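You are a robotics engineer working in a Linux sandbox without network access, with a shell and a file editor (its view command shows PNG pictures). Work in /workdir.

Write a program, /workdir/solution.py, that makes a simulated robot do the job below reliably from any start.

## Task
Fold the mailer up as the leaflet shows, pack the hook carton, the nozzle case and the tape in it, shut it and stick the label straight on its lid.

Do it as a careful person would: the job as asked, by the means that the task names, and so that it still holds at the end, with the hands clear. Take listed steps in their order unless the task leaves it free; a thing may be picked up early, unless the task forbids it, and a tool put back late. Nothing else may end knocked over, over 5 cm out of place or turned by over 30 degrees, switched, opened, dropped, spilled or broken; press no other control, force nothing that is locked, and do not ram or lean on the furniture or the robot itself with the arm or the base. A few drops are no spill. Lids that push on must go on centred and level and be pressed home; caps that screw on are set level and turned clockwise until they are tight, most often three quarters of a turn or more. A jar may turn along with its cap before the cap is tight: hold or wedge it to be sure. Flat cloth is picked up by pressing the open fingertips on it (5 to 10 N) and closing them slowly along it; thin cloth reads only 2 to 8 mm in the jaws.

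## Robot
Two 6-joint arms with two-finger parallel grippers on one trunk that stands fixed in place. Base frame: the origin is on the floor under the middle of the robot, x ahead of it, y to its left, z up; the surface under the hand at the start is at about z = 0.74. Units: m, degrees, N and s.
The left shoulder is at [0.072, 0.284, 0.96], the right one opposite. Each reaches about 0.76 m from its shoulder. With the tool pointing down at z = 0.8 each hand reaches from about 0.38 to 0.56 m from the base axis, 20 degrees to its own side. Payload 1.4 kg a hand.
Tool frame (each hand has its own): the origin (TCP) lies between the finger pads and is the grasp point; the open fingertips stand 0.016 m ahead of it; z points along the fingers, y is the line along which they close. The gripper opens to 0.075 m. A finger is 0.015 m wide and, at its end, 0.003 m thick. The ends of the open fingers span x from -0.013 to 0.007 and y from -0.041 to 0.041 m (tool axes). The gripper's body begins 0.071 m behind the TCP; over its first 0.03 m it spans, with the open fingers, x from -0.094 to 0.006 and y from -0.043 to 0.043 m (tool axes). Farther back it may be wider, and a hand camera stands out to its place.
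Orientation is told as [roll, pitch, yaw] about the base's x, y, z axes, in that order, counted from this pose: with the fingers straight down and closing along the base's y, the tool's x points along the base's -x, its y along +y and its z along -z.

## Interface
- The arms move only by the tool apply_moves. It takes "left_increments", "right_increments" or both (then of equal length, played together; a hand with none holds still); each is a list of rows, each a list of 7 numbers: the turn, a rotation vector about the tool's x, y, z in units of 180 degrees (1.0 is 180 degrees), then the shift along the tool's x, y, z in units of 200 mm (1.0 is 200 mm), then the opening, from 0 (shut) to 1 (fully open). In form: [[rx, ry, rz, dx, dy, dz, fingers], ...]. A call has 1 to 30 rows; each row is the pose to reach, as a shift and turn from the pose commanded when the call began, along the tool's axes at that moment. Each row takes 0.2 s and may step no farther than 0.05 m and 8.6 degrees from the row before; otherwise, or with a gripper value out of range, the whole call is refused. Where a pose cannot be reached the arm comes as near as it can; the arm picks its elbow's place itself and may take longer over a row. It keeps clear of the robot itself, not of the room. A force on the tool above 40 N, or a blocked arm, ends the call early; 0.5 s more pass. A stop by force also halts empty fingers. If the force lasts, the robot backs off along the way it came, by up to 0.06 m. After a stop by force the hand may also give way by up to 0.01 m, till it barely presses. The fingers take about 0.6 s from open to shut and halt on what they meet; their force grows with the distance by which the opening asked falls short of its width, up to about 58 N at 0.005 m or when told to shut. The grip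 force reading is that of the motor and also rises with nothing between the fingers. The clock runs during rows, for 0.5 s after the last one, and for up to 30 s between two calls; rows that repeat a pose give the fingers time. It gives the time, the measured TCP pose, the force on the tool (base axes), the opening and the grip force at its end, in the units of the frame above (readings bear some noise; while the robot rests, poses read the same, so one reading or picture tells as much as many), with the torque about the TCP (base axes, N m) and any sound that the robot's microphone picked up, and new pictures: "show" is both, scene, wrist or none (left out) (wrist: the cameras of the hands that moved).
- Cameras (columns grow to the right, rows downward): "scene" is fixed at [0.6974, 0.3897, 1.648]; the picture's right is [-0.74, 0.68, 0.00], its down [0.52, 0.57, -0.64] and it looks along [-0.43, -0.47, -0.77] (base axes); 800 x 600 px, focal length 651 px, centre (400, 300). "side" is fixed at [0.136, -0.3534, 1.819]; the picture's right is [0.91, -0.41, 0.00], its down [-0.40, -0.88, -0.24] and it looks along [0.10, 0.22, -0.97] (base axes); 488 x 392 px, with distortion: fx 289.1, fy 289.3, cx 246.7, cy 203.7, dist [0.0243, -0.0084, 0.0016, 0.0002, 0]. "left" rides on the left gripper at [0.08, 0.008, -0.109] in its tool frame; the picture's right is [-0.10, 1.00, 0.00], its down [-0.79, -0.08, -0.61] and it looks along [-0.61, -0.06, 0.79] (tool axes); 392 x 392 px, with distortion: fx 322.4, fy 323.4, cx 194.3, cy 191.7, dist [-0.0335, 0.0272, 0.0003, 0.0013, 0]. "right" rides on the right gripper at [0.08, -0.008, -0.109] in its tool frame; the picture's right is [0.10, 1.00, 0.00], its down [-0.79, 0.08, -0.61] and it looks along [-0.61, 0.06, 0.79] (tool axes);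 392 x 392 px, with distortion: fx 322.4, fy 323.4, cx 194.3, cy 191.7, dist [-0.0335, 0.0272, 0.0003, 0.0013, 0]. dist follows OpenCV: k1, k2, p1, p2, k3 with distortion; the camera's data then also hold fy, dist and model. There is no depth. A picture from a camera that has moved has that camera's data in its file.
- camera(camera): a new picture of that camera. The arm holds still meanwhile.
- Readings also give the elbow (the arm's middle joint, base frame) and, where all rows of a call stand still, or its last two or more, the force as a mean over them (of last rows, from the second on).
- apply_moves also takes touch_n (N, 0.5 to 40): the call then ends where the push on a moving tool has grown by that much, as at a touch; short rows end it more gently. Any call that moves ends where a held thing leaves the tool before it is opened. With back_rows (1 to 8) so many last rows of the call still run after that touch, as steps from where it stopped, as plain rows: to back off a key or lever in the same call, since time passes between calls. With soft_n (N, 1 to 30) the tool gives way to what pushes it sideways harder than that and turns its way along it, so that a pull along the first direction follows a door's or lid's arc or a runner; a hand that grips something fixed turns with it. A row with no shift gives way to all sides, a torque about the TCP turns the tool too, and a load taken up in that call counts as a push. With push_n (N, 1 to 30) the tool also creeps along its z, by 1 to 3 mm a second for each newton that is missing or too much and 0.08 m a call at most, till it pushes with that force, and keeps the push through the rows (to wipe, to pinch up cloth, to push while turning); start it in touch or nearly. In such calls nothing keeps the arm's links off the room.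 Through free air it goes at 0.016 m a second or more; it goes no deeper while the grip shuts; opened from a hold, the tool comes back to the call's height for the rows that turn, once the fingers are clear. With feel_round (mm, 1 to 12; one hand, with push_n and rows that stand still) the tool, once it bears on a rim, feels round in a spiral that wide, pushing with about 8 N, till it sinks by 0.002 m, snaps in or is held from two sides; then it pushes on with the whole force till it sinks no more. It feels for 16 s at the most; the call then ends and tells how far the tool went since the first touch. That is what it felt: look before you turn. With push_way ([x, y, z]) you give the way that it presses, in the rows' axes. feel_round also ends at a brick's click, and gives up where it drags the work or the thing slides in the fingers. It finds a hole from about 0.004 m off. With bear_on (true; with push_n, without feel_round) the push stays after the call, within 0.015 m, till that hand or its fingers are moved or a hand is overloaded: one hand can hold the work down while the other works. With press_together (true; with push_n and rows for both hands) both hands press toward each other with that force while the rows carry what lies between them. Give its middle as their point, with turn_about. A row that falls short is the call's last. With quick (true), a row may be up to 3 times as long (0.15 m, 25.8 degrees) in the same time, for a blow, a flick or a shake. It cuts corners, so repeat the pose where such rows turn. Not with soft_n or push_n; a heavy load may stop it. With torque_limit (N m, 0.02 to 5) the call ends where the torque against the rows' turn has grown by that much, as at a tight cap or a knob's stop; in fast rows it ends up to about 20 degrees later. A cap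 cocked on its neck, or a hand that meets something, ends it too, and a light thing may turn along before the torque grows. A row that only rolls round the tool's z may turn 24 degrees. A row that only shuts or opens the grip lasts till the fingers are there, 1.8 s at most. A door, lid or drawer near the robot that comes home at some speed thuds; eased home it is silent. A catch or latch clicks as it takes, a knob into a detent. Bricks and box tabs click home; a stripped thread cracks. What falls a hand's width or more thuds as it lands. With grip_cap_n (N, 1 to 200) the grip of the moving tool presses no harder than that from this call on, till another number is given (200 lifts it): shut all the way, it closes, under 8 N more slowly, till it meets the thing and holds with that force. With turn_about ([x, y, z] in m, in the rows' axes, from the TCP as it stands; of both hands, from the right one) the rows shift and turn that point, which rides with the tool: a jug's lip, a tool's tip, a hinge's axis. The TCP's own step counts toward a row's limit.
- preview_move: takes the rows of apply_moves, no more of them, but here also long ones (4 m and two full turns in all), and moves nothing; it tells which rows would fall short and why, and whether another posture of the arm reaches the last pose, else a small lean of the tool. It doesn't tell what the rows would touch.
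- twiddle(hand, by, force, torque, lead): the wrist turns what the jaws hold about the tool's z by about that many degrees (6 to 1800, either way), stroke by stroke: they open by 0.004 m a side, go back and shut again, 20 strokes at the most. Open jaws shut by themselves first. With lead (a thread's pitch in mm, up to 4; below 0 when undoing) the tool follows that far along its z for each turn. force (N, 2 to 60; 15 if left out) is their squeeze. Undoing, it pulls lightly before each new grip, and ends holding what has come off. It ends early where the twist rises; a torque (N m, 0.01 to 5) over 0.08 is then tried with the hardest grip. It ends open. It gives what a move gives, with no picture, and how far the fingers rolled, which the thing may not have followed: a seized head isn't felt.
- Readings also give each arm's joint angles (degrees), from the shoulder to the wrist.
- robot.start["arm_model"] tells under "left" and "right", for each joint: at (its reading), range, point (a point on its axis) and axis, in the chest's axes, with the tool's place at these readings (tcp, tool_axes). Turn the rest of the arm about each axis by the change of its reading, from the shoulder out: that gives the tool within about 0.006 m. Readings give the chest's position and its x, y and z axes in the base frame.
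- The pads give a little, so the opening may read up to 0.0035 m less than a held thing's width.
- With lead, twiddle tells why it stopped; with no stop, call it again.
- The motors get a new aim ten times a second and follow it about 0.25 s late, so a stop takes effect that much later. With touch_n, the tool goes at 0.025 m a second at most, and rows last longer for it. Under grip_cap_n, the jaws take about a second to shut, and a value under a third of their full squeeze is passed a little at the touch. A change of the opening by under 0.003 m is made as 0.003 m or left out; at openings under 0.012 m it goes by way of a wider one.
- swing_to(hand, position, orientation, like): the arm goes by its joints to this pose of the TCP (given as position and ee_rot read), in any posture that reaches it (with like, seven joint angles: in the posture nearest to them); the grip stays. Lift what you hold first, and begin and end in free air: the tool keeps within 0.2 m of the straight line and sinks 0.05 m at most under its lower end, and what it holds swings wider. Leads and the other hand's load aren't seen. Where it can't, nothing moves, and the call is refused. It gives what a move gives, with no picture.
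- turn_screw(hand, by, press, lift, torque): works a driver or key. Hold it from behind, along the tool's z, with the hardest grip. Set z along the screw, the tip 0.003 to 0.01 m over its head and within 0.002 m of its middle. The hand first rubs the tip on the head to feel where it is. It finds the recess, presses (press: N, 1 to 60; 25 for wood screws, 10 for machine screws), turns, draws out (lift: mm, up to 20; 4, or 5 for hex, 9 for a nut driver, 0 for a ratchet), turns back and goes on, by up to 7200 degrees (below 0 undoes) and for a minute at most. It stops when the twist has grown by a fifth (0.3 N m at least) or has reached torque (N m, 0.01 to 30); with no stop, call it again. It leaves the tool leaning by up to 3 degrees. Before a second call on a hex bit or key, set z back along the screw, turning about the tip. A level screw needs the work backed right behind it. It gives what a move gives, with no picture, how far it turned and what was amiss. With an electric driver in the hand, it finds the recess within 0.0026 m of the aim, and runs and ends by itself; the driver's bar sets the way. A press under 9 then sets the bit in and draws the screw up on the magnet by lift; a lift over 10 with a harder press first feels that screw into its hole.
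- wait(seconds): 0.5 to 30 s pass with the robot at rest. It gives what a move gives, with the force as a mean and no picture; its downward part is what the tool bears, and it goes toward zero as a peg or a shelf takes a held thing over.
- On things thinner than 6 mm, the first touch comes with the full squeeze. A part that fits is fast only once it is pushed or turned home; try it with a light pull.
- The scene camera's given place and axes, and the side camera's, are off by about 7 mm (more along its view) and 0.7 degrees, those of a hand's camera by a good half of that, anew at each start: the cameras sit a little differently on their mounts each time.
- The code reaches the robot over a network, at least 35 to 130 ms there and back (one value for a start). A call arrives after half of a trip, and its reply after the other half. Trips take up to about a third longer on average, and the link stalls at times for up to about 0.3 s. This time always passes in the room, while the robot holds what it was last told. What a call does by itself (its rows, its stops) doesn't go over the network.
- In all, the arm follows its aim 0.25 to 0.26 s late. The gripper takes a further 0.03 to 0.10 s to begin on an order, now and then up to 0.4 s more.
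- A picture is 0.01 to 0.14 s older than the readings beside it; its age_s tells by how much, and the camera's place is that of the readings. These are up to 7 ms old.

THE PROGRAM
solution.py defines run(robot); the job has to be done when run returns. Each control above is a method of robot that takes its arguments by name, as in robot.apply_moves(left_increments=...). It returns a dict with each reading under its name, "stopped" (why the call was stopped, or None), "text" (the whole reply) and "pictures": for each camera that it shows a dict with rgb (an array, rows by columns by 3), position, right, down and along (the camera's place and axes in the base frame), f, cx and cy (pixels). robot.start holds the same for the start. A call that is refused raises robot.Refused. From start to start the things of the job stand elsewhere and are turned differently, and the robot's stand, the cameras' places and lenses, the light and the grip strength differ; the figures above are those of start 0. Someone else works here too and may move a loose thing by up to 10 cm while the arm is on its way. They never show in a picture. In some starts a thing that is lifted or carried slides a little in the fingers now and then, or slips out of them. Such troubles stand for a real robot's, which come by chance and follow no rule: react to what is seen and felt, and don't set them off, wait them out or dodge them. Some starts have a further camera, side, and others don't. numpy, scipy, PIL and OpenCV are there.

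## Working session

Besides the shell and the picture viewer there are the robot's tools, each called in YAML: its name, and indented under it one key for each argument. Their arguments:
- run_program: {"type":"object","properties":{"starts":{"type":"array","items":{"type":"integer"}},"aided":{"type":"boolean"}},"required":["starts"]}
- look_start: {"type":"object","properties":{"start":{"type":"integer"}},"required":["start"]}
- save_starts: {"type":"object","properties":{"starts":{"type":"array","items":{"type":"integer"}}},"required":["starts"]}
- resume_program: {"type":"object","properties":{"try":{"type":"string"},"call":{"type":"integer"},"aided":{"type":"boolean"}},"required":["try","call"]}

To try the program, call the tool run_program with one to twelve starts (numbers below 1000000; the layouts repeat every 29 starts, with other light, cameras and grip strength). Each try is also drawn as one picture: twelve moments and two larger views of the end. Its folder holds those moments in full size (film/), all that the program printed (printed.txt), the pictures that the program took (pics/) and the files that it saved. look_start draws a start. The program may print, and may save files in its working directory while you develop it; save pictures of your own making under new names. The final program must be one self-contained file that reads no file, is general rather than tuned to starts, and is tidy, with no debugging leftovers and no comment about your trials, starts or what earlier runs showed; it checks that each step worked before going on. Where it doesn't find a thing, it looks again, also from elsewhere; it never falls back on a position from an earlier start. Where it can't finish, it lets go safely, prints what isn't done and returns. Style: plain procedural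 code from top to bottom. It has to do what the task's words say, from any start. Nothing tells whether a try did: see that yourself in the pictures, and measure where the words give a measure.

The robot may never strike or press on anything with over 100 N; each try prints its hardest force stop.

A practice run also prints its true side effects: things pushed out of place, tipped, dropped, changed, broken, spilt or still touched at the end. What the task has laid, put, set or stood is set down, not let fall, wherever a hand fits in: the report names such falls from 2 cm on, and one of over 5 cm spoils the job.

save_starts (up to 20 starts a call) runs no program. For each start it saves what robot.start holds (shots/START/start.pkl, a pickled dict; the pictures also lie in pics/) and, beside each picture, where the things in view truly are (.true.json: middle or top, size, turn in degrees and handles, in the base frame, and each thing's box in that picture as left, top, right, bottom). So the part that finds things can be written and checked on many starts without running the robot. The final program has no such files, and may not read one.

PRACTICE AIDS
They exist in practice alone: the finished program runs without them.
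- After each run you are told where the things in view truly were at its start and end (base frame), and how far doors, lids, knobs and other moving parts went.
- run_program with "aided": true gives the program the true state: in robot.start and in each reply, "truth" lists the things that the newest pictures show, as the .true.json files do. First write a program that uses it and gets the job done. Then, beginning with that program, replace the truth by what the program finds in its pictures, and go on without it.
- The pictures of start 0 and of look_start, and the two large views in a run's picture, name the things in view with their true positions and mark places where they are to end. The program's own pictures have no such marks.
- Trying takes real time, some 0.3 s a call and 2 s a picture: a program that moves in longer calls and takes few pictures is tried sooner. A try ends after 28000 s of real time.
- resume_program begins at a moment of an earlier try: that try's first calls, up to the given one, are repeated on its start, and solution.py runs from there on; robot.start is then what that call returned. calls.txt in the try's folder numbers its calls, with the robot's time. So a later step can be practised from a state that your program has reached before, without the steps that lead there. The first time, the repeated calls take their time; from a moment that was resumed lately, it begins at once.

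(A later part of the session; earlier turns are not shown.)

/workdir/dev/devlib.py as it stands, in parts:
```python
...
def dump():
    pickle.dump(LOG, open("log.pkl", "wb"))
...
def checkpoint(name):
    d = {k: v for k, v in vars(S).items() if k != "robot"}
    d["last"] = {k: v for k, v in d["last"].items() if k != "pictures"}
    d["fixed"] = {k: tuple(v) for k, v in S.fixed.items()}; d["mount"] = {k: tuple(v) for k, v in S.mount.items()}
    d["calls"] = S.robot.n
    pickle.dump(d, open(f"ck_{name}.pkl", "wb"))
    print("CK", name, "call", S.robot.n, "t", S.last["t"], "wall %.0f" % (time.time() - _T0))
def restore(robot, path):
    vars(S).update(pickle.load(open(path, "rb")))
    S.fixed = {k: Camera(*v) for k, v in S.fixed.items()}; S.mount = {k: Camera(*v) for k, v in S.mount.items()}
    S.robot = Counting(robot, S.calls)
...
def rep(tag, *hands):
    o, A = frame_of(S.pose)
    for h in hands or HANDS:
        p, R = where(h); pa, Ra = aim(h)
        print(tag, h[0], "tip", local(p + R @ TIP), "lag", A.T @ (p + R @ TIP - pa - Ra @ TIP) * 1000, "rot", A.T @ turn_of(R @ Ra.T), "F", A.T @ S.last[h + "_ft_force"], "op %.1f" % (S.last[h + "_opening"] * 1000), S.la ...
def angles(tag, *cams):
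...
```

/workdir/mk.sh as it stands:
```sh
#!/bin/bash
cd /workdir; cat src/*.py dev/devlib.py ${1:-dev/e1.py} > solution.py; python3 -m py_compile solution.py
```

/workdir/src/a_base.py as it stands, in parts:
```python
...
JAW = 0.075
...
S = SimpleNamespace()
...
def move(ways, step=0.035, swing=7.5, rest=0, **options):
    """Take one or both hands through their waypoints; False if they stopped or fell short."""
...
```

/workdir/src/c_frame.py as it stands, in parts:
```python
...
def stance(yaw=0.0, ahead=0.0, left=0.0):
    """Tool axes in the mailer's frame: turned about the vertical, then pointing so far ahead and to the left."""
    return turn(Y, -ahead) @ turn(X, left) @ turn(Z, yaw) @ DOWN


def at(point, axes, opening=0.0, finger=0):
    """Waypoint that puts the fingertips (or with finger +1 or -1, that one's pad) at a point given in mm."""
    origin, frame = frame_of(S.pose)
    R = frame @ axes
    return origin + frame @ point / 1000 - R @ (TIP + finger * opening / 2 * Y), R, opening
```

resume_program:
  try: "007_start28"
  call: 32
  aided: true

```text
start 28: the program ran to its end; ended at 68 s after 29 calls; force stops 0; side effects: order box is still touched; picture: runs/009_start28/film.png
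truly, at the start (base frame, m): mailer middle [0.33, 0.002, 0.741], turned -86.0 degrees; hook carton middle [0.574, -0.285, 0.752], turned -83.0 degrees; mailer inside top [0.334, 0.002, 0.743], turned -86.0 degrees; nozzle case middle [0.494, -0.289, 0.752], turned -93.0 degrees; tape middle [0.414, -0.293, 0.752], turned 93.0 degrees; label middle [0.349, 0.374, 0.815], turned -88.0 degrees; mailer left outer wall middle [0.321, 0.127, 0.741], turned to -0.0 degrees (shut 90.0, open 0.0); mailer left wall top middle [0.319, 0.163, 0.741], turned to 0.0 degrees (shut 90.0, open 0.0); mailer left back ear middle [0.407, 0.121, 0.741], turned to 0.0 degrees (shut 90.0, open 0.0); mailer left front ear middle [0.237, 0.109, 0.741], turned to -0.0 degrees (shut 90.0, open 0.0); mailer left inner wall middle [0.316, 0.198, 0.741], turned to 0.0 degrees (shut 90.0, open 0.0); mailer back wall middle [0.416, 0.007, 0.741], turned to -0.0 degrees (shut 90.0, open 0.0); mailer front wall middle [0.244, -0.004, 0.741], turned to 0.0 degrees (shut 90.0, open 0.0); mailer left lid wing middle [0.494, 0.119, 0.741], turned to 0.0 degrees (shut 90.0, open 0.0); mailer lid middle [0.501, 0.013, 0.741], turned to -0.0 degrees (shut 90.0, open 0.0); mailer right outer wall middle [0.338, -0.124, 0.741], turned to -0.0 degrees (shut 90.0, open 0.0)
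truly, at the end (base frame, m): mailer middle [0.33, 0.002, 0.741], turned -86.0 degrees; hook carton middle [0.574, -0.285, 0.752], turned -83.0 degrees; mailer inside top [0.334, 0.002, 0.743], turned -86.0 degrees; nozzle case middle [0.494, -0.289, 0.752], turned -93.0 degrees; tape middle [0.414, -0.293, 0.752], turned 93.0 degrees; label middle [0.349, 0.374, 0.815], turned -88.0 degrees; mailer right outer wall middle [0.338, -0.124, 0.741], turned to 0.0 degrees (shut 90.0, open 0.0); mailer right back ear middle [0.422, -0.106, 0.741], turned to 0.0 degrees (shut 90.0, open 0.0); mailer back wall middle [0.416, 0.007, 0.741], turned to 0.0 degrees (shut 90.0, open 0.0); mailer front wall middle [0.244, -0.004, 0.742], turned to 0.0 degrees (shut 90.0, open 0.0); mailer right front ear middle [0.252, -0.118, 0.742], turned to 0.0 degrees (shut 90.0, open 0.0); mailer right wall top middle [0.341, -0.16, 0.741], turned to -0.0 degrees (shut 90.0, open 0.0); mailer left back ear middle [0.407, 0.121, 0.742], turned to 1.1 degrees (shut 90.0, open 0.0); mailer left wall top middle [0.319, 0.163, 0.741], turned to 0.0 degrees (shut 90.0, open 0.0); mailer left outer wall middle [0.321, 0.127, 0.741], turned to -0.0 degrees (shut 90.0, open 0.0); mailer left inner wall middle [0.316, 0.198, 0.741], turned to 0.0 degrees (shut 90.0, open 0.0)
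truly, parts that move: mailer left outer wall turns from 90 (shut) to 0 (open) degrees: -0 at the start, -0 to -0 on the way, -0 at the end; mailer left wall top turns from 90 (shut) to 0 (open) degrees: 0 at the start, 0 to 0 on the way, 0 at the end; mailer left back ear turns from 90 (shut) to 0 (open) degrees: 0 at the start, 0 to 2.3 on the way, 1.1 at the end; mailer left front ear turns from 90 (shut) to 0 (open) degrees: -0 at the start, -0 to -0 on the way, -0 at the end; mailer left inner wall turns from 90 (shut) to 0 (open) degrees: 0 at the start, 0 to 0 on the way, 0 at the end; mailer back wall turns from 90 (shut) to 0 (open) degrees: -0 at the start, -0 to -0 on the way, 0 at the end; mailer front wall turns from 90 (shut) to 0 (open) degrees: 0 at the start, 0 to 0 on the way, 0 at the end; mailer left lid wing turns from 90 (shut) to 0 (open) degrees: 0 at the start, 0 to 0 on the way, -0 at the end
v144 z3 l tip [ 79.  144.7   3.4] lag [-1.   0.7  0.4] rot [0.2 0.1 0.1] F [-1.8  0.4  0.6] op 0.0 
v144 z-1 l tip [ 78.9 144.3   0.2] lag [-1.1  0.3  1.2] rot [0.3 0.3 0.1] F [-4.7  2.6  7.2] op 0.0 
v140 z0 l tip [ 78.8 142.6   0.3] lag [-1.2  2.6  0.3] rot [ 0.7  0.4 -0. ] F [-2.3  3.   3.4] op 0.0 
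z0 TRUE (array([330.,   2., 741.]), 4.0, 0) 
v136 z0 l tip [ 78.8 141.3   0.2] lag [-1.2  5.3  0.2] rot [ 1.2  0.5 -0.1] F [-2.5  3.6  5. ] op 0.0 
z0 TRUE (array([330.,   2., 741.]), 4.0, 0) 
v134 z1 l tip [ 79.2 140.1   0.4] lag [-0.8  6.1 -0.6] rot [ 1.3  0.4 -0.1] F [2.3 3.2 2.1] op 0.0 
v134 z2 l tip [ 79.3 140.1   0.7] lag [-0.7  6.1 -1.3] rot [ 1.3  0.4 -0.1] F [1.9 2.2 0.8] op 0.0 
v134 z3 l tip [ 79.4 140.    0.9] lag [-0.6  6.  -2.1] rot [ 1.3  0.3 -0.1] F [2.7 2.8 0. ] op 0.0 
v134 z4 l tip [ 79.  139.9   1.5] lag [-1.   5.9 -2.5] rot [ 1.3  0.3 -0.1] F [-0.1  2.4 -0.7] op 0.0 
z4 TRUE (array([330.,   2., 741.]), 4.0, 0) 
v134 z6 l tip [ 79.4 139.7   3.2] lag [-0.6  5.7 -2.8] rot [ 1.2  0.3 -0.1] F [ 1.1  1.4 -2.1] op 0.0 
v134 z9 l tip [ 78.7 136.1   7.7] lag [-1.3  2.1 -1.3] rot [ 0.6  0.2 -0.2] F [ 1.4  0.9 -1.6] op 0.0 
z9 TRUE (array([330.,   2., 741.]), 4.0, 0) LBE=1
a20 l tip [ 80.2 135.2  12.4] lag [ 0.2  2.7 -1.9] rot [ 0.5 -0.1 -0. ] F [ 0.9  1.1 -1.6] op 0.0 
a20 TRUE (array([330.,   2., 741.]), 4.0, 0) LBE=1
a30 l tip [ 80.5 131.1  19.1] lag [ 0.5  1.8 -1.9] rot [ 0.5  0.  -0. ] F [ 0.9  0.9 -0.8] op 0.0 
a30 TRUE (array([330.,   2., 741.]), 4.0, 0) LBE=1
a50 l tip [ 80.5 121.8  30.4] lag [ 0.5  1.8 -1.8] rot [ 0.3  0.1 -0.1] F [ 1.   0.2 -1.7] op 0.0 
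a50 TRUE (array([330.,   2., 741.]), 4.0, 0) LBE=1
a70 l tip [ 80.8 108.1  39.1] lag [ 0.8  0.7 -0.4] rot [ 0.   0.  -0.1] F [ 1.1 -0.7  0.2] op 0.0 
a70 TRUE (array([330.,   2., 741.]), 4.0, 0) LBE=1
a90 l tip [80.9 93.1 42.8] lag [0.9 0.1 0.8] rot [-0.  -0.1 -0.2] F [-2.3  1.5  0.4] op 0.0 
a90 TRUE (array([330.,   2., 741.]), 4.0, 0) LBE=1
free TRUE (array([330.,   2., 741.]), 4.0, 0) LBE=1
CK a call 61 t 67.6 wall 61
```

```bash
cd /workdir; cat > dev/e1.py <<'EOF'
def run(robot):
    restore(robot, "/workdir/runs/007_start28/ck_cal.pkl")
    RR = stance(90, 0, 15)
    move({"right": [at([0, -50, 60], RR), at([0, -50, 15], RR)]}, rest=1)
    move({"right": [at([0, -50, -3], RR)]}, step=0.005, rest=1)
    def trial(tag, u, edge, R, op, fin, off, push):
        w = lambda v, z: at([u, v, z], R, op, fin)
        e = edge + off
        move({"left": [w(e + 2, 60), w(e + 2, 10)]}, rest=1)
        move({"left": [w(e + 2, -1)]}, step=0.004, rest=1); rep(tag + " down", "left")
        move({"left": [w(e - 4, 0), w(e - push, 0.5)]}, step=0.004, rest=1); rep(tag + " push", "left")
        angles(tag + "push", "left")
        move({"left": [w(e - push, 12)]}, step=0.004); rep(tag + " lift", "left")
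        angles(tag + "lift", "left")
        move({"left": [w(e + 5, 12), w(e + 5, 60)]})
        angles(tag + "off", "left")
    trial("A", 80, 139.5, stance(0, 0, -20), 0, 0, 2, 14)
    trial("B", -80, 139.5, stance(0, 0, 0), 0.05, 1, 0, 12)
    trial("C", 180, 138, stance(0, 10, -20), 0.075, 1, 0, 12)
    trial("D", 0, 227.3, stance(0, 0, -10), 0.075, 1, 0, 12)
    checkpoint("a")
    dump()
EOF
./mk.sh
```

```text
(no output)
```

resume_program:
  try: "007_start28"
  call: 32
  aided: true

```text
start 28: the program ran to its end; ended at 78 s after 34 calls; force stops 0; side effects: order box is still touched; picture: runs/010_start28/film.png
truly, at the start (base frame, m): mailer middle [0.33, 0.002, 0.741], turned -86.0 degrees; hook carton middle [0.574, -0.285, 0.752], turned -83.0 degrees; mailer inside top [0.334, 0.002, 0.743], turned -86.0 degrees; nozzle case middle [0.494, -0.289, 0.752], turned -93.0 degrees; tape middle [0.414, -0.293, 0.752], turned 93.0 degrees; label middle [0.349, 0.374, 0.815], turned -88.0 degrees; mailer left outer wall middle [0.321, 0.127, 0.741], turned to -0.0 degrees (shut 90.0, open 0.0); mailer left wall top middle [0.319, 0.163, 0.741], turned to 0.0 degrees (shut 90.0, open 0.0); mailer left back ear middle [0.407, 0.121, 0.741], turned to 0.0 degrees (shut 90.0, open 0.0); mailer left front ear middle [0.237, 0.109, 0.741], turned to -0.0 degrees (shut 90.0, open 0.0); mailer left inner wall middle [0.316, 0.198, 0.741], turned to 0.0 degrees (shut 90.0, open 0.0); mailer back wall middle [0.416, 0.007, 0.741], turned to -0.0 degrees (shut 90.0, open 0.0); mailer front wall middle [0.244, -0.004, 0.741], turned to 0.0 degrees (shut 90.0, open 0.0); mailer left lid wing middle [0.494, 0.119, 0.741], turned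 to 0.0 degrees (shut 90.0, open 0.0); mailer lid middle [0.501, 0.013, 0.741], turned to -0.0 degrees (shut 90.0, open 0.0); mailer right outer wall middle [0.338, -0.124, 0.741], turned to -0.0 degrees (shut 90.0, open 0.0)
truly, at the end (base frame, m): mailer middle [0.33, 0.002, 0.741], turned -86.0 degrees; hook carton middle [0.574, -0.285, 0.752], turned -83.0 degrees; mailer inside top [0.334, 0.002, 0.743], turned -86.0 degrees; nozzle case middle [0.494, -0.289, 0.752], turned -93.0 degrees; tape middle [0.414, -0.293, 0.752], turned 93.0 degrees; label middle [0.349, 0.374, 0.815], turned -88.0 degrees; mailer right outer wall middle [0.338, -0.124, 0.741], turned to 0.0 degrees (shut 90.0, open 0.0); mailer left inner wall middle [0.316, 0.198, 0.743], turned to 1.2 degrees (shut 90.0, open 0.0); mailer left wall top middle [0.319, 0.163, 0.742], turned to 1.1 degrees (shut 90.0, open 0.0); mailer right back ear middle [0.422, -0.106, 0.742], turned to 0.0 degrees (shut 90.0, open 0.0); mailer back wall middle [0.416, 0.007, 0.742], turned to 0.0 degrees (shut 90.0, open 0.0); mailer front wall middle [0.244, -0.004, 0.742], turned to 0.0 degrees (shut 90.0, open 0.0); mailer right front ear middle [0.252, -0.118, 0.742], turned to 0.0 degrees (shut 90.0, open 0.0); mailer right wall top middle [0.341, -0.16, 0.742], turned to -0.0 degrees (shut 90.0, open 0.0); mailer left outer wall middle [0.321, 0.127, 0.742], turned to 0.2 degrees (shut 90.0, open 0.0); mailer right inner wall middle [0.343, -0.195, 0.742], turned to -0.0 degrees (shut 90.0, open 0.0)
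truly, parts that move: mailer left outer wall turns from 90 (shut) to 0 (open) degrees: -0 at the start, -0 to 2.8 on the way, 0.2 at the end; mailer left wall top turns from 90 (shut) to 0 (open) degrees: 0 at the start, 0 to 1.7 on the way, 1.1 at the end; mailer left back ear turns from 90 (shut) to 0 (open) degrees: 0 at the start, 0 to 0.6 on the way, 0.6 at the end; mailer left front ear turns from 90 (shut) to 0 (open) degrees: -0 at the start, -0 to -0 on the way, -0 at the end; mailer left inner wall turns from 90 (shut) to 0 (open) degrees: 0 at the start, 0 to 1.4 on the way, 1.2 at the end; mailer back wall turns from 90 (shut) to 0 (open) degrees: -0 at the start, -0 to -0 on the way, 0 at the end; mailer front wall turns from 90 (shut) to 0 (open) degrees: 0 at the start, 0 to 0 on the way, 0 at the end; mailer left lid wing turns from 90 (shut) to 0 (open) degrees: 0 at the start, 0 to 0 on the way, -0 at the end
A down l tip [ 79.4 143.7   0.6] lag [-0.6  0.2  1.6] rot [ 0.1  0.1 -0. ] F [ 1.5 -0.2  2.9] op 0.0 
A push l tip [ 79.1 139.    0.2] lag [-0.9 11.5 -0.3] rot [ 2.6  0.1 -0.3] F [-2.   8.5  9.3] op 0.0 
Apush TRUE (array([330.,   2., 741.]), 4.0, 0) 
A lift l tip [ 77.6 132.4   9.3] lag [-2.4  4.9 -2.7] rot [ 1.1  0.3 -0.4] F [ 0.4  1.  -1.6] op 0.0 
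Alift TRUE (array([330.,   2., 741.]), 4.0, 0) 
Aoff TRUE (array([330.,   2., 741.]), 4.0, 0) 
B down l tip [-79.6 116.1   3.6] lag [ 0. -0. -0.] rot [0. 0. 0.] F [-0.1  0.1  2.8] op 49.8  left hand out of reach, approached as far as the arm can: row 3 (row 3: the arm would meet the robot's body; short by 0.004 m and 0.0 degrees)
B push l tip [-80.  115.7   3.7] lag [ 0. -0. -0.] rot [0. 0. 0.] F [-0.4  1.8  3.3] op 49.8  left hand out of reach, approached as far as the arm can: row 1 (row 1: the arm would meet the robot's body; short by 0.003 m and 0.0 degrees)
Bpush TRUE (array([330.,   2., 741.]), 4.0, 0) 
B lift l tip [-79.6 103.4  10.8] lag [ 0.4  0.9 -1.2] rot [-0.3 -0.1 -0.3] F [ 0.5  0.6 -1.5] op 49.8 
Blift TRUE (array([330.,   2., 741.]), 4.0, 0) 
Boff TRUE (array([330.,   2., 741.]), 4.0, 0) 
C down l tip [177.9 106.9  14.5] lag [0.2 2.1 2.9] rot [ 0.3 -0.1  0.1] F [-0.2  0.3  5.8] op 74.7 
C push l tip [177.5 103.3  12.6] lag [-0.3 12.5 -0.5] rot [2.5 0.  0.3] F [-5.8  6.1  7.4] op 75.0 
Cpush TRUE (array([330.,   2., 741.]), 4.0, 0) 
C lift l tip [178.3  95.4  22.3] lag [ 0.5  4.6 -2.4] rot [ 0.7 -0.1  0.1] F [-2.   0.7 -1.4] op 74.7 
Clift TRUE (array([330.,   2., 741.]), 4.0, 0) 
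Coff TRUE (array([330.,   2., 741.]), 4.0, 0) 
D down l tip [ -0.1 193.1   6.6] lag [-0.1  0.7  1.1] rot [-0.2 -0.2  0.1] F [-0.8 -0.4  6.4] op 74.7 
D push l tip [ -0.7 189.2   4.9] lag [-0.7 10.9 -2.1] rot [ 2.6 -0.4 -0.5] F [2.5 2.8 3.1] op 75.0 
Dpush TRUE (array([330.,   2., 741.]), 4.0, 0) 
D lift l tip [ -0.1 188.8  15.6] lag [-0.1 10.5 -2.9] rot [ 2.7 -0.7 -0.6] F [ 1.3  4.7 -1.3] op 75.0 
Dlift TRUE (array([330.,   2., 741.]), 4.0, 0) LIW=1 LOW=3 LWT=2
Doff TRUE (array([330.,   2., 741.]), 4.0, 0) LIW=1 LWT=1
CK a call 66 t 77.4 wall 77
```

```bash
cd /workdir; cat > dev/e1.py <<'EOF'
def run(robot):
    restore(robot, "/workdir/runs/007_start28/ck_cal.pkl")
    RR = stance(90, 0, 15)
    move({"right": [at([0, -50, 60], RR), at([0, -50, 15], RR)]}, rest=1)
    move({"right": [at([0, -50, -3], RR)]}, step=0.005, rest=1)
    def trial(tag, u, edge, R, op, fin, off, push, L, angs):
        w = lambda v, z: at([u, v, z], R, op, fin)
        e = edge + off
        move({"left": [w(e + 3, 60), w(e + 3, 10)]}, rest=1)
        move({"left": [w(e + 3, -1)]}, step=0.004, rest=1); rep(tag + " down", "left")
        move({"left": [w(e - 4, 0), w(e - push, 1.5)]}, step=0.004, rest=1); rep(tag + " push", "left")
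        for a in angs:
            r = L - push
            v, z = e - L + r * np.cos(np.radians(a)), 3 + L * np.sin(np.radians(a))
            move({"left": [w(v, z)]}, step=0.004); rep(tag + " lift%d" % a, "left")
            angles(tag + "lift%d" % a, "left")
        move({"left": [w(e + 10, z), w(e + 10, 70)]})
        angles(tag + "off", "left")
    trial("A", 80, 139.5, stance(0, 0, -5), 0.075, 1, 0, 20, 49, (10, 20))
    trial("C", 180, 138, stance(0, 0, -5), 0.075, 1, 0, 20, 55, (10, 20))
    trial("D", 0, 227.3, stance(0, 0, -10), 0.075, 1, 0, 12, 134, (5, 10, 15, 20, 30))
    checkpoint("a")
    dump()
EOF
./mk.sh
```

```text
(no output)
```

resume_program:
  try: "007_start28"
  call: 32
  aided: true

```text
start 28: the program ran to its end; ended at 79 s after 35 calls; force stops 0; side effects: order box is still touched; picture: runs/011_start28/film.png
truly, at the start (base frame, m): mailer middle [0.33, 0.002, 0.741], turned -86.0 degrees; hook carton middle [0.574, -0.285, 0.752], turned -83.0 degrees; mailer inside top [0.334, 0.002, 0.743], turned -86.0 degrees; nozzle case middle [0.494, -0.289, 0.752], turned -93.0 degrees; tape middle [0.414, -0.293, 0.752], turned 93.0 degrees; label middle [0.349, 0.374, 0.815], turned -88.0 degrees; mailer left outer wall middle [0.321, 0.127, 0.741], turned to -0.0 degrees (shut 90.0, open 0.0); mailer left wall top middle [0.319, 0.163, 0.741], turned to 0.0 degrees (shut 90.0, open 0.0); mailer left back ear middle [0.407, 0.121, 0.741], turned to 0.0 degrees (shut 90.0, open 0.0); mailer left front ear middle [0.237, 0.109, 0.741], turned to -0.0 degrees (shut 90.0, open 0.0); mailer left inner wall middle [0.316, 0.198, 0.741], turned to 0.0 degrees (shut 90.0, open 0.0); mailer back wall middle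 [0.416, 0.007, 0.741], turned to -0.0 degrees (shut 90.0, open 0.0); mailer front wall middle [0.244, -0.004, 0.741], turned to 0.0 degrees (shut 90.0, open 0.0); mailer left lid wing middle [0.494, 0.119, 0.741], turned to 0.0 degrees (shut 90.0, open 0.0); mailer lid middle [0.501, 0.013, 0.741], turned to -0.0 degrees (shut 90.0, open 0.0); mailer right outer wall middle [0.338, -0.124, 0.741], turned to -0.0 degrees (shut 90.0, open 0.0)
truly, at the end (base frame, m): mailer middle [0.332, 0.001, 0.741], turned -88.0 degrees; hook carton middle [0.574, -0.285, 0.752], turned -83.0 degrees; mailer inside top [0.336, 0.001, 0.743], turned -88.0 degrees; nozzle case middle [0.494, -0.289, 0.752], turned -93.0 degrees; tape middle [0.414, -0.293, 0.752], turned 93.0 degrees; label middle [0.349, 0.374, 0.815], turned -88.0 degrees; mailer right outer wall middle [0.337, -0.125, 0.742], turned to 0.0 degrees (shut 90.0, open 0.0); mailer left inner wall middle [0.323, 0.198, 0.742], turned to -0.4 degrees (shut 90.0, open 0.0); mailer left wall top middle [0.325, 0.163, 0.742], turned to -0.4 degrees (shut 90.0, open 0.0); mailer back wall middle [0.418, 0.005, 0.741], turned to -0.0 degrees (shut 90.0, open 0.0); mailer right back ear middle [0.422, -0.109, 0.742], turned to 0.0 degrees (shut 90.0, open 0.0); mailer front wall middle [0.246, -0.003, 0.742], turned to 0.0 degrees (shut 90.0, open 0.0); mailer right front ear middle [0.252, -0.116, 0.742], turned to 0.0 degrees (shut 90.0, open 0.0); mailer right wall top middle [0.339, -0.161, 0.742], turned to -0.0 degrees (shut 90.0, open 0.0); mailer left outer wall middle [0.326, 0.127, 0.742], turned to 0.5 degrees (shut 90.0, open 0.0); mailer right inner wall middle [0.34, -0.196, 0.742], turned to -0.0 degrees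 (shut 90.0, open 0.0)
truly, parts that move: mailer left outer wall turns from 90 (shut) to 0 (open) degrees: -0 at the start, -0 to 11.4 on the way, 0.5 at the end; mailer left wall top turns from 90 (shut) to 0 (open) degrees: 0 at the start, -0.4 to 9.7 on the way, -0.4 at the end; mailer left back ear turns from 90 (shut) to 0 (open) degrees: 0 at the start, 0 to 20.8 on the way, 4.3 at the end; mailer left front ear turns from 90 (shut) to 0 (open) degrees: -0 at the start, -0 to -0 on the way, 0 at the end; mailer left inner wall turns from 90 (shut) to 0 (open) degrees: 0 at the start, -0.4 to 9 on the way, -0.4 at the end; mailer back wall turns from 90 (shut) to 0 (open) degrees: -0 at the start, -0 to -0 on the way, -0 at the end; mailer front wall turns from 90 (shut) to 0 (open) degrees: 0 at the start, 0 to 0 on the way, 0 at the end; mailer left lid wing turns from 90 (shut) to 0 (open) degrees: 0 at the start, 0 to 0.5 on the way, 0.3 at the end
A down l tip [ 79.5 105.6   3.6] lag [-0.5  0.4  1.4] rot [0.3 0.2 0.2] F [-0.6  0.   2.6] op 75.0 
A push l tip [79.1 98.8  3.4] lag [-0.9 16.6 -1.4] rot [ 3.8 -0.2 -1.1] F [-2.4  7.6  1.9] op 75.0 
A lift10 l tip [79.4 97.6 12.4] lag [-0.6 15.9 -2.4] rot [ 3.8 -0.4 -1.1] F [ 3.8  3.2 -1.2] op 75.0 
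Alift10 TRUE (array([330.,   2., 741.]), 4.0, 0) LBE=12
A lift20 l tip [79.6 95.9 19.9] lag [-0.4 15.5 -3.1] rot [ 3.6 -0.3 -0.9] F [ 2.4  1.7 -1. ] op 75.0 
Alift20 TRUE (array([330.,   2., 741.]), 4.0, 0) LBE=21
Aoff TRUE (array([330.,   2., 741.]), 4.0, 0) LBE=4
C down l tip [179.4 103.9   4.1] lag [-0.6  0.3  1.8] rot [ 0.2 -0.1  0. ] F [-2.4  0.2  2.1] op 75.0 
C push l tip [181.7  91.9   4. ] lag [ 1.7 11.2 -0.7] rot [ 2.5 -0.5 -0.8] F [5.4 1.5 0.8] op 75.0 
C lift10 l tip [180.   86.1  14.6] lag [ 0.   6.  -1.2] rot [ 1.4 -0.2 -0.8] F [-2.   1.5 -1.8] op 75.0 
Clift10 TRUE (array([332.,   1., 741.]), 2.0, 0) LBE=4
C lift20 l tip [180.3  80.6  23. ] lag [ 0.3  2.  -2.1] rot [ 0.7 -0.1 -0.2] F [-4.1  3.2 -0.9] op 75.0 
Clift20 TRUE (array([332.,   1., 741.]), 2.0, 0) LBE=4
Coff TRUE (array([332.,   1., 741.]), 2.0, 0) LBE=4
D down l tip [ -0.1 194.7   6.2] lag [-0.1  1.4  0.7] rot [ 0.2  0.1 -0.1] F [ 1.  -0.8  4.7] op 75.0 
D push l tip [ -0.6 188.4   6.4] lag [-0.6 10.1 -1.6] rot [ 2.4 -0.1 -0.9] F [-0.2  4.   0.5] op 75.0 
D lift5 l tip [ -0.3 187.9  18.9] lag [-0.3 10.  -2.3] rot [ 2.6 -0.2 -0.7] F [ 0.4  3.  -1.5] op 75.0 
Dlift5 TRUE (array([332.,   1., 741.]), 2.0, 0) LIW=2 LOW=4 LWT=2
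D lift10 l tip [ -0.2 186.   30.6] lag [-0.2  9.5 -2.2] rot [ 2.5 -0.3 -0.7] F [-0.   2.  -1.1] op 75.0 
Dlift10 TRUE (array([332.,   1., 741.]), 2.0, 0) LIW=5 LOW=6 LWT=5
D lift15 l tip [ -0.  182.8  42.2] lag [-0.   8.6 -2. ] rot [ 2.4 -0.3 -0.7] F [ 1.   2.9 -2.6] op 75.0 
Dlift15 TRUE (array([332.,   1., 741.]), 2.0, 0) LIW=7 LOW=9 LWT=7
D lift20 l tip [  0.1 178.7  52.8] lag [ 0.1  7.7 -2.6] rot [ 2.4 -0.4 -0.7] F [ 1.   2.8 -1.4] op 75.0 
Dlift20 TRUE (array([332.,   1., 741.]), 2.0, 0) LIW=8 LOW=10 LWT=8
D lift30 l tip [  0.6 163.5  75.7] lag [ 0.6  1.5 -0.8] rot [ 0.7 -0.1 -0.1] F [-1.8  1.2  0.3] op 75.0 
Dlift30 TRUE (array([332.,   1., 741.]), 2.0, 0) 
Doff TRUE (array([332.,   1., 741.]), 2.0, 0) 
CK a call 67 t 79.0 wall 79
```

```bash
cd /workdir; cat > dev/e1.py <<'EOF'
def run(robot):
    restore(robot, "/workdir/runs/007_start28/ck_cal.pkl")
    RR = stance(90, 0, 15)
    move({"right": [at([10, -50, 60], RR, JAW), at([10, -50, 15], RR, JAW)]}, rest=1)
    move({"right": [at([10, -50, -3], RR, JAW)]}, step=0.005, rest=1)
    R = stance(0, 0, -5); u = 80; e = 139.5; L = 49; push = 18
    w = lambda v, z, R=R, op=JAW: at([u, v, z], R, op, 1)
    move({"left": [w(e + 3, 60), w(e + 3, 10)]}, rest=1)
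    move({"left": [w(e + 3, -1)]}, step=0.004, rest=1)
    move({"left": [w(e - 4, 0), w(e - push, 1.5)]}, step=0.004, rest=1)
    move({"left": [w(e - push, 12), w(e - push - 3, 20), w(e - push - 6, 27)]}, step=0.004); rep("lift", "left"); angles("lift", "left")
    move({"left": [w(105, 28)]}, step=0.004); rep("in", "left"); angles("in", "left")
    move({"left": [w(92, 28)]}, step=0.004); rep("in2", "left"); angles("in2", "left")
    move({"left": [w(145, 28)]}); angles("off", "left")
    for v, z in ((80, 28), (70, 22), (60, 10), (60, 5)):
        move({"left": [w(150, 30, op=0), w(150, 10, op=0), w(100, 22, op=0), w(v, z, op=0)]}, step=0.01, rest=1); rep("in%d" % v, "left"); angles("in%d" % v, "left")
        move({"left": [w(v + 10, 60, op=0), w(140, 60, op=0)]}); angles("off", "left")
    S.last = S.robot.wait(seconds=10); angles("wait", "left")
    checkpoint("a")
    dump()
EOF
./mk.sh
```

```text
(no output)
```

resume_program:
  try: "007_start28"
  call: 32
  aided: true

```text
start 28: the program ran to its end; ended at 91 s after 31 calls; force stops 1, the hardest at 40 N; side effects: order box is still touched; order box back is still touched; picture: runs/012_start28/film.png
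truly, at the start (base frame, m): mailer middle [0.33, 0.002, 0.741], turned -86.0 degrees; hook carton middle [0.574, -0.285, 0.752], turned -83.0 degrees; mailer inside top [0.334, 0.002, 0.743], turned -86.0 degrees; nozzle case middle [0.494, -0.289, 0.752], turned -93.0 degrees; tape middle [0.414, -0.293, 0.752], turned 93.0 degrees; label middle [0.349, 0.374, 0.815], turned -88.0 degrees; mailer left outer wall middle [0.321, 0.127, 0.741], turned to -0.0 degrees (shut 90.0, open 0.0); mailer left wall top middle [0.319, 0.163, 0.741], turned to 0.0 degrees (shut 90.0, open 0.0); mailer left back ear middle [0.407, 0.121, 0.741], turned to 0.0 degrees (shut 90.0, open 0.0); mailer left front ear middle [0.237, 0.109, 0.741], turned to -0.0 degrees (shut 90.0, open 0.0); mailer left inner wall middle [0.316, 0.198, 0.741], turned to 0.0 degrees (shut 90.0, open 0.0); mailer back wall middle [0.416, 0.007, 0.741], turned to -0.0 degrees (shut 90.0, open 0.0); mailer front wall middle [0.244, -0.004, 0.741], turned to 0.0 degrees (shut 90.0, open 0.0); mailer left lid wing middle [0.494, 0.119, 0.741], turned to 0.0 degrees (shut 90.0, open 0.0); mailer lid middle [0.501, 0.013, 0.741], turned to -0.0 degrees (shut 90.0, open 0.0); mailer right outer wall middle [0.338, -0.124, 0.741], turned to -0.0 degrees (shut 90.0, open 0.0)
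truly, at the end (base frame, m): mailer middle [0.318, -0.062, 0.741], turned -94.0 degrees; hook carton middle [0.568, -0.298, 0.752], turned -70.0 degrees; mailer inside top [0.322, -0.063, 0.743], turned -94.0 degrees; nozzle case middle [0.491, -0.32, 0.752], turned -80.0 degrees; tape middle [0.414, -0.34, 0.752], turned 105.0 degrees; label middle [0.349, 0.374, 0.815], turned -88.0 degrees; mailer back wall middle [0.404, -0.069, 0.741], turned to -0.0 degrees (shut 90.0, open 0.0); mailer left inner wall middle [0.333, 0.134, 0.742], turned to 0.0 degrees (shut 90.0, open 0.0); mailer left wall top middle [0.33, 0.099, 0.741], turned to -0.0 degrees (shut 90.0, open 0.0); mailer front wall middle [0.232, -0.056, 0.741], turned to -0.0 degrees (shut 90.0, open 0.0); mailer left back ear middle [0.411, 0.042, 0.753], turned to 27.6 degrees (shut 90.0, open 0.0); mailer left outer wall middle [0.327, 0.063, 0.741], turned to -0.0 degrees (shut 90.0, open 0.0); mailer right back ear middle [0.394, -0.182, 0.742], turned to 0.1 degrees (shut 90.0, open 0.0); mailer right outer wall middle [0.308, -0.188, 0.742], turned to 0.0 degrees (shut 90.0, open 0.0); mailer lid middle [0.489, -0.075, 0.741], turned to 0.0 degrees (shut 90.0, open 0.0); mailer left front ear middle [0.242, 0.058, 0.742], turned to 0.1 degrees (shut 90.0, open 0.0)
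truly, parts that move: mailer left outer wall turns from 90 (shut) to 0 (open) degrees: -0 at the start, -0 to 0.1 on the way, -0 at the end; mailer left wall top turns from 90 (shut) to 0 (open) degrees: 0 at the start, 0 to 0 on the way, -0 at the end; mailer left back ear turns from 90 (shut) to 0 (open) degrees: 0 at the start, 0 to 42.4 on the way, 27.6 at the end; mailer left front ear turns from 90 (shut) to 0 (open) degrees: -0 at the start, -0 to 0.1 on the way, 0.1 at the end; mailer left inner wall turns from 90 (shut) to 0 (open) degrees: 0 at the start, 0 to 0 on the way, 0 at the end; mailer back wall turns from 90 (shut) to 0 (open) degrees: -0 at the start, -0 to -0 on the way, -0 at the end; mailer front wall turns from 90 (shut) to 0 (open) degrees: 0 at the start, 0 to 0.1 on the way, -0 at the end; mailer left lid wing turns from 90 (shut) to 0 (open) degrees: 0 at the start, 0 to 0 on the way, 0 at the end
lift l tip [79.6 92.3 27.6] lag [-0.4 14.1 -2.7] rot [ 3.5 -0.4 -0.8] F [ 3.   2.7 -0.4] op 75.0 
lift TRUE (array([330.,   2., 741.]), 4.0, 0) LBE=30
in l tip [79.  88.4 30.7] lag [-1.  20.8 -0.6] rot [ 5.  -0.4 -1.1] F [-3.7  8.9  4.2] op 75.0 
in TRUE (array([330.,   2., 741.]), 4.0, 0) LBE=37
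in2 l tip [78.7 85.3 32.4] lag [-1.3 30.6  1.1] rot [ 7.  -0.2 -1.6] F [-1.8 10.6  6.5] op 75.0 
in2 TRUE (array([330.,   2., 741.]), 4.0, 0) LBE=42
off TRUE (array([330.,   2., 741.]), 4.0, 0) LBE=17
in80 l tip [ 81.4 120.   29.8] lag [ 1.4 40.   1.8] rot [ 9.7 -1.  -2. ] F [-0.1 11.2  6.7] op 0.0 
in80 TRUE (array([330.,  -4., 741.]), 3.0, 0) LBE=38
off TRUE (array([330.,  -4., 741.]), 3.0, 0) LBE=25
in70 l tip [ 80.6 114.9  24.6] lag [ 0.6 44.9  2.6] rot [10.7 -1.  -2.2] F [ 1.3 12.8  9.3] op 0.0 
in70 TRUE (array([329., -10., 741.]), 3.0, 0) LBE=37
off TRUE (array([329., -10., 741.]), 3.0, 0) LBE=34
in60 l tip [ 79.5 119.1  14.9] lag [0. 0. 0.] rot [0. 0. 0.] F [ 3.  -2.1 -2.3] op 0.0 stopped in row 18 (right hand): the force on the tool passed its limit at 40 N (the readings are from after the stop); the commanded pose is now the measured one
in60 TRUE (array([327., -24., 741.]), 2.0, 0) LBE=26
off TRUE (array([328., -24., 741.]), 1.0, 0) LBE=34
in60 l tip [81.9 62.5  6.4] lag [1.9 2.5 1.4] rot [ 0.4 -0.5  0.3] F [-1.8  3.5  1.8] op 0.0 
in60 TRUE (array([318., -62., 742.]), -4.0, 0) LBE=18
off TRUE (array([318., -62., 741.]), -4.0, 0) LBE=28
wait TRUE (array([318., -62., 741.]), -4.0, 0) LBE=28
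CK a call 63 t 90.7 wall 97
```

```bash
cd /workdir; cat > dev/e1.py <<'EOF'
def run(robot):
    restore(robot, "/workdir/runs/007_start28/ck_cal.pkl")
    RR = stance(90, 0, 15)
    move({"right": [at([10, -50, 60], RR, JAW), at([10, -50, 15], RR, JAW)]}, rest=1)
    move({"right": [at([10, -50, -3], RR, JAW)]}, step=0.005, rest=1)
    R = stance(0, 0, -5); u = 80; e = 139.5; L = 49.5; push = 18
    w = lambda v, z, R=R, op=JAW: at([u, v, z], R, op, 1)
    def arc(a, r, off=1.5, pre=0, op=JAW, R=R):
        c, s = np.cos(np.radians(a)), np.sin(np.radians(a))
        return w(90 + r * c + off * s - pre, 1.5 + r * s - off * c, R, op)
    move({"left": [w(e + 3, 60), w(e + 3, 10)]}, rest=1)
    move({"left": [w(e + 3, -1)]}, step=0.004, rest=1)
    move({"left": [w(e - 4, 0), w(e - push, 1.5)]}, step=0.004, rest=1)
    move({"left": [arc(a, L, pre=p) for a, p in ((10, 17), (20, 15), (30, 12), (40, 9), (50, 6), (60, 5), (70, 4))]}, step=0.006); rep("lift", "left"); angles("lift", "left")
    move({"left": [w(145, 45)]}); angles("off", "left")
    move({"left": [w(150, 45, op=0), w(150, 12, op=0)]})
    for top in (90, 90, 120, 150, 170):
        move({"left": [arc(a, 35, 4, op=0) for a in range(20, top + 1, 10)]}, step=0.01, rest=2); rep("in%d" % top, "left"); angles("in%d" % top, "left")
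        move({"left": [arc(a, 35, 4, op=0) for a in range(top, 19, -10)]}, step=0.01); angles("off", "left")
    S.last = S.robot.wait(seconds=20); angles("wait", "left")
    checkpoint("a")
    dump()
EOF
./mk.sh
```

```text
(no output)
```

resume_program:
  try: "007_start28"
  call: 32
  aided: true

```text
start 28: the program ran to its end; ended at 110 s after 32 calls; force stops 0; side effects: order box is still touched; picture: runs/013_start28/film.png
truly, at the start (base frame, m): mailer middle [0.33, 0.002, 0.741], turned -86.0 degrees; hook carton middle [0.574, -0.285, 0.752], turned -83.0 degrees; mailer inside top [0.334, 0.002, 0.743], turned -86.0 degrees; nozzle case middle [0.494, -0.289, 0.752], turned -93.0 degrees; tape middle [0.414, -0.293, 0.752], turned 93.0 degrees; label middle [0.349, 0.374, 0.815], turned -88.0 degrees; mailer left outer wall middle [0.321, 0.127, 0.741], turned to -0.0 degrees (shut 90.0, open 0.0); mailer left wall top middle [0.319, 0.163, 0.741], turned to 0.0 degrees (shut 90.0, open 0.0); mailer left back ear middle [0.407, 0.121, 0.741], turned to 0.0 degrees (shut 90.0, open 0.0); mailer left front ear middle [0.237, 0.109, 0.741], turned to -0.0 degrees (shut 90.0, open 0.0); mailer left inner wall middle [0.316, 0.198, 0.741], turned to 0.0 degrees (shut 90.0, open 0.0); mailer back wall middle [0.416, 0.007, 0.741], turned to -0.0 degrees (shut 90.0, open 0.0); mailer front wall middle [0.244, -0.004, 0.741], turned to 0.0 degrees (shut 90.0, open 0.0); mailer left lid wing middle [0.494, 0.119, 0.741], turned to 0.0 degrees (shut 90.0, open 0.0); mailer lid middle [0.501, 0.013, 0.741], turned to -0.0 degrees (shut 90.0, open 0.0); mailer right outer wall middle [0.338, -0.124, 0.741], turned to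 -0.0 degrees (shut 90.0, open 0.0)
truly, at the end (base frame, m): mailer middle [0.33, 0.002, 0.741], turned -86.0 degrees; hook carton middle [0.574, -0.285, 0.752], turned -83.0 degrees; mailer inside top [0.334, 0.002, 0.743], turned -86.0 degrees; nozzle case middle [0.494, -0.289, 0.752], turned -93.0 degrees; tape middle [0.414, -0.293, 0.752], turned 93.0 degrees; label middle [0.349, 0.374, 0.815], turned -88.0 degrees; mailer left back ear middle [0.407, 0.121, 0.743], turned to 4.6 degrees (shut 90.0, open 0.0); mailer right outer wall middle [0.338, -0.124, 0.741], turned to 0.0 degrees (shut 90.0, open 0.0); mailer left outer wall middle [0.321, 0.127, 0.741], turned to -0.0 degrees (shut 90.0, open 0.0); mailer left wall top middle [0.319, 0.163, 0.741], turned to -0.0 degrees (shut 90.0, open 0.0); mailer back wall middle [0.416, 0.007, 0.741], turned to 0.0 degrees (shut 90.0, open 0.0); mailer left lid wing middle [0.494, 0.119, 0.741], turned to -0.0 degrees (shut 90.0, open 0.0); mailer right back ear middle [0.422, -0.106, 0.741], turned to 0.0 degrees (shut 90.0, open 0.0); mailer right wall top middle [0.341, -0.16, 0.741], turned to -0.0 degrees (shut 90.0, open 0.0); mailer left inner wall middle [0.317, 0.198, 0.741], turned to 0.0 degrees (shut 90.0, open 0.0); mailer front wall middle [0.244, -0.004, 0.741], turned to 0.0 degrees (shut 90.0, open 0.0)
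truly, parts that move: mailer left outer wall turns from 90 (shut) to 0 (open) degrees: -0 at the start, -0 to -0 on the way, -0 at the end; mailer left wall top turns from 90 (shut) to 0 (open) degrees: 0 at the start, 0 to 0 on the way, -0 at the end; mailer left back ear turns from 90 (shut) to 0 (open) degrees: 0 at the start, 0 to 4.6 on the way, 4.6 at the end; mailer left front ear turns from 90 (shut) to 0 (open) degrees: -0 at the start, -0 to -0 on the way, -0 at the end; mailer left inner wall turns from 90 (shut) to 0 (open) degrees: 0 at the start, 0 to 0 on the way, 0 at the end; mailer back wall turns from 90 (shut) to 0 (open) degrees: -0 at the start, -0 to -0 on the way, 0 at the end; mailer front wall turns from 90 (shut) to 0 (open) degrees: 0 at the start, 0 to 0 on the way, 0 at the end; mailer left lid wing turns from 90 (shut) to 0 (open) degrees: 0 at the start, 0 to 0 on the way, -0 at the end
lift l tip [81.  67.7 50.4] lag [ 1.   0.7 -0.4] rot [ 0.3 -0.3 -0.2] F [-2.5  1.9  0.3] op 75.0 
lift TRUE (array([330.,   2., 741.]), 4.0, 0) LBE=5
off TRUE (array([330.,   2., 741.]), 4.0, 0) LBE=5
in90 l tip [80.1 94.  37.6] lag [ 0.1 -0.   1.1] rot [-0.  -0.1 -0.1] F [-1.2  0.8  0.8] op 0.0 
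in90 TRUE (array([330.,   2., 741.]), 4.0, 0) LBE=5
off TRUE (array([330.,   2., 741.]), 4.0, 0) LBE=5
in90 l tip [79.5 94.8 37.1] lag [-0.5  0.8  0.6] rot [-0.  -0.1 -0. ] F [-1.9  1.6 -0.2] op 0.0 
in90 TRUE (array([330.,   2., 741.]), 4.0, 0) LBE=5
off TRUE (array([330.,   2., 741.]), 4.0, 0) LBE=5
in120 l tip [80.2 76.  34.8] lag [0.2 0.  1. ] rot [ 0.  -0.2 -0. ] F [-0.9  1.2  0.5] op 0.0 
in120 TRUE (array([330.,   2., 741.]), 4.0, 0) LBE=5
off TRUE (array([330.,   2., 741.]), 4.0, 0) LBE=5
in150 l tip [79.6 62.7 23.5] lag [-0.4  1.   1. ] rot [ 0.   0.  -0.1] F [-1.   1.9  0.7] op 0.0 
in150 TRUE (array([330.,   2., 741.]), 4.0, 0) LBE=5
off TRUE (array([330.,   2., 741.]), 4.0, 0) LBE=5
in170 l tip [79.  56.9 12.7] lag [-1.   0.6  1.2] rot [-0.1  0.1 -0.2] F [-0.6  1.9  0. ] op 0.0 
in170 TRUE (array([330.,   2., 741.]), 4.0, 0) LBE=5
off TRUE (array([330.,   2., 741.]), 4.0, 0) LBE=5
wait TRUE (array([330.,   2., 741.]), 4.0, 0) LBE=5
CK a call 64 t 110.1 wall 126
```

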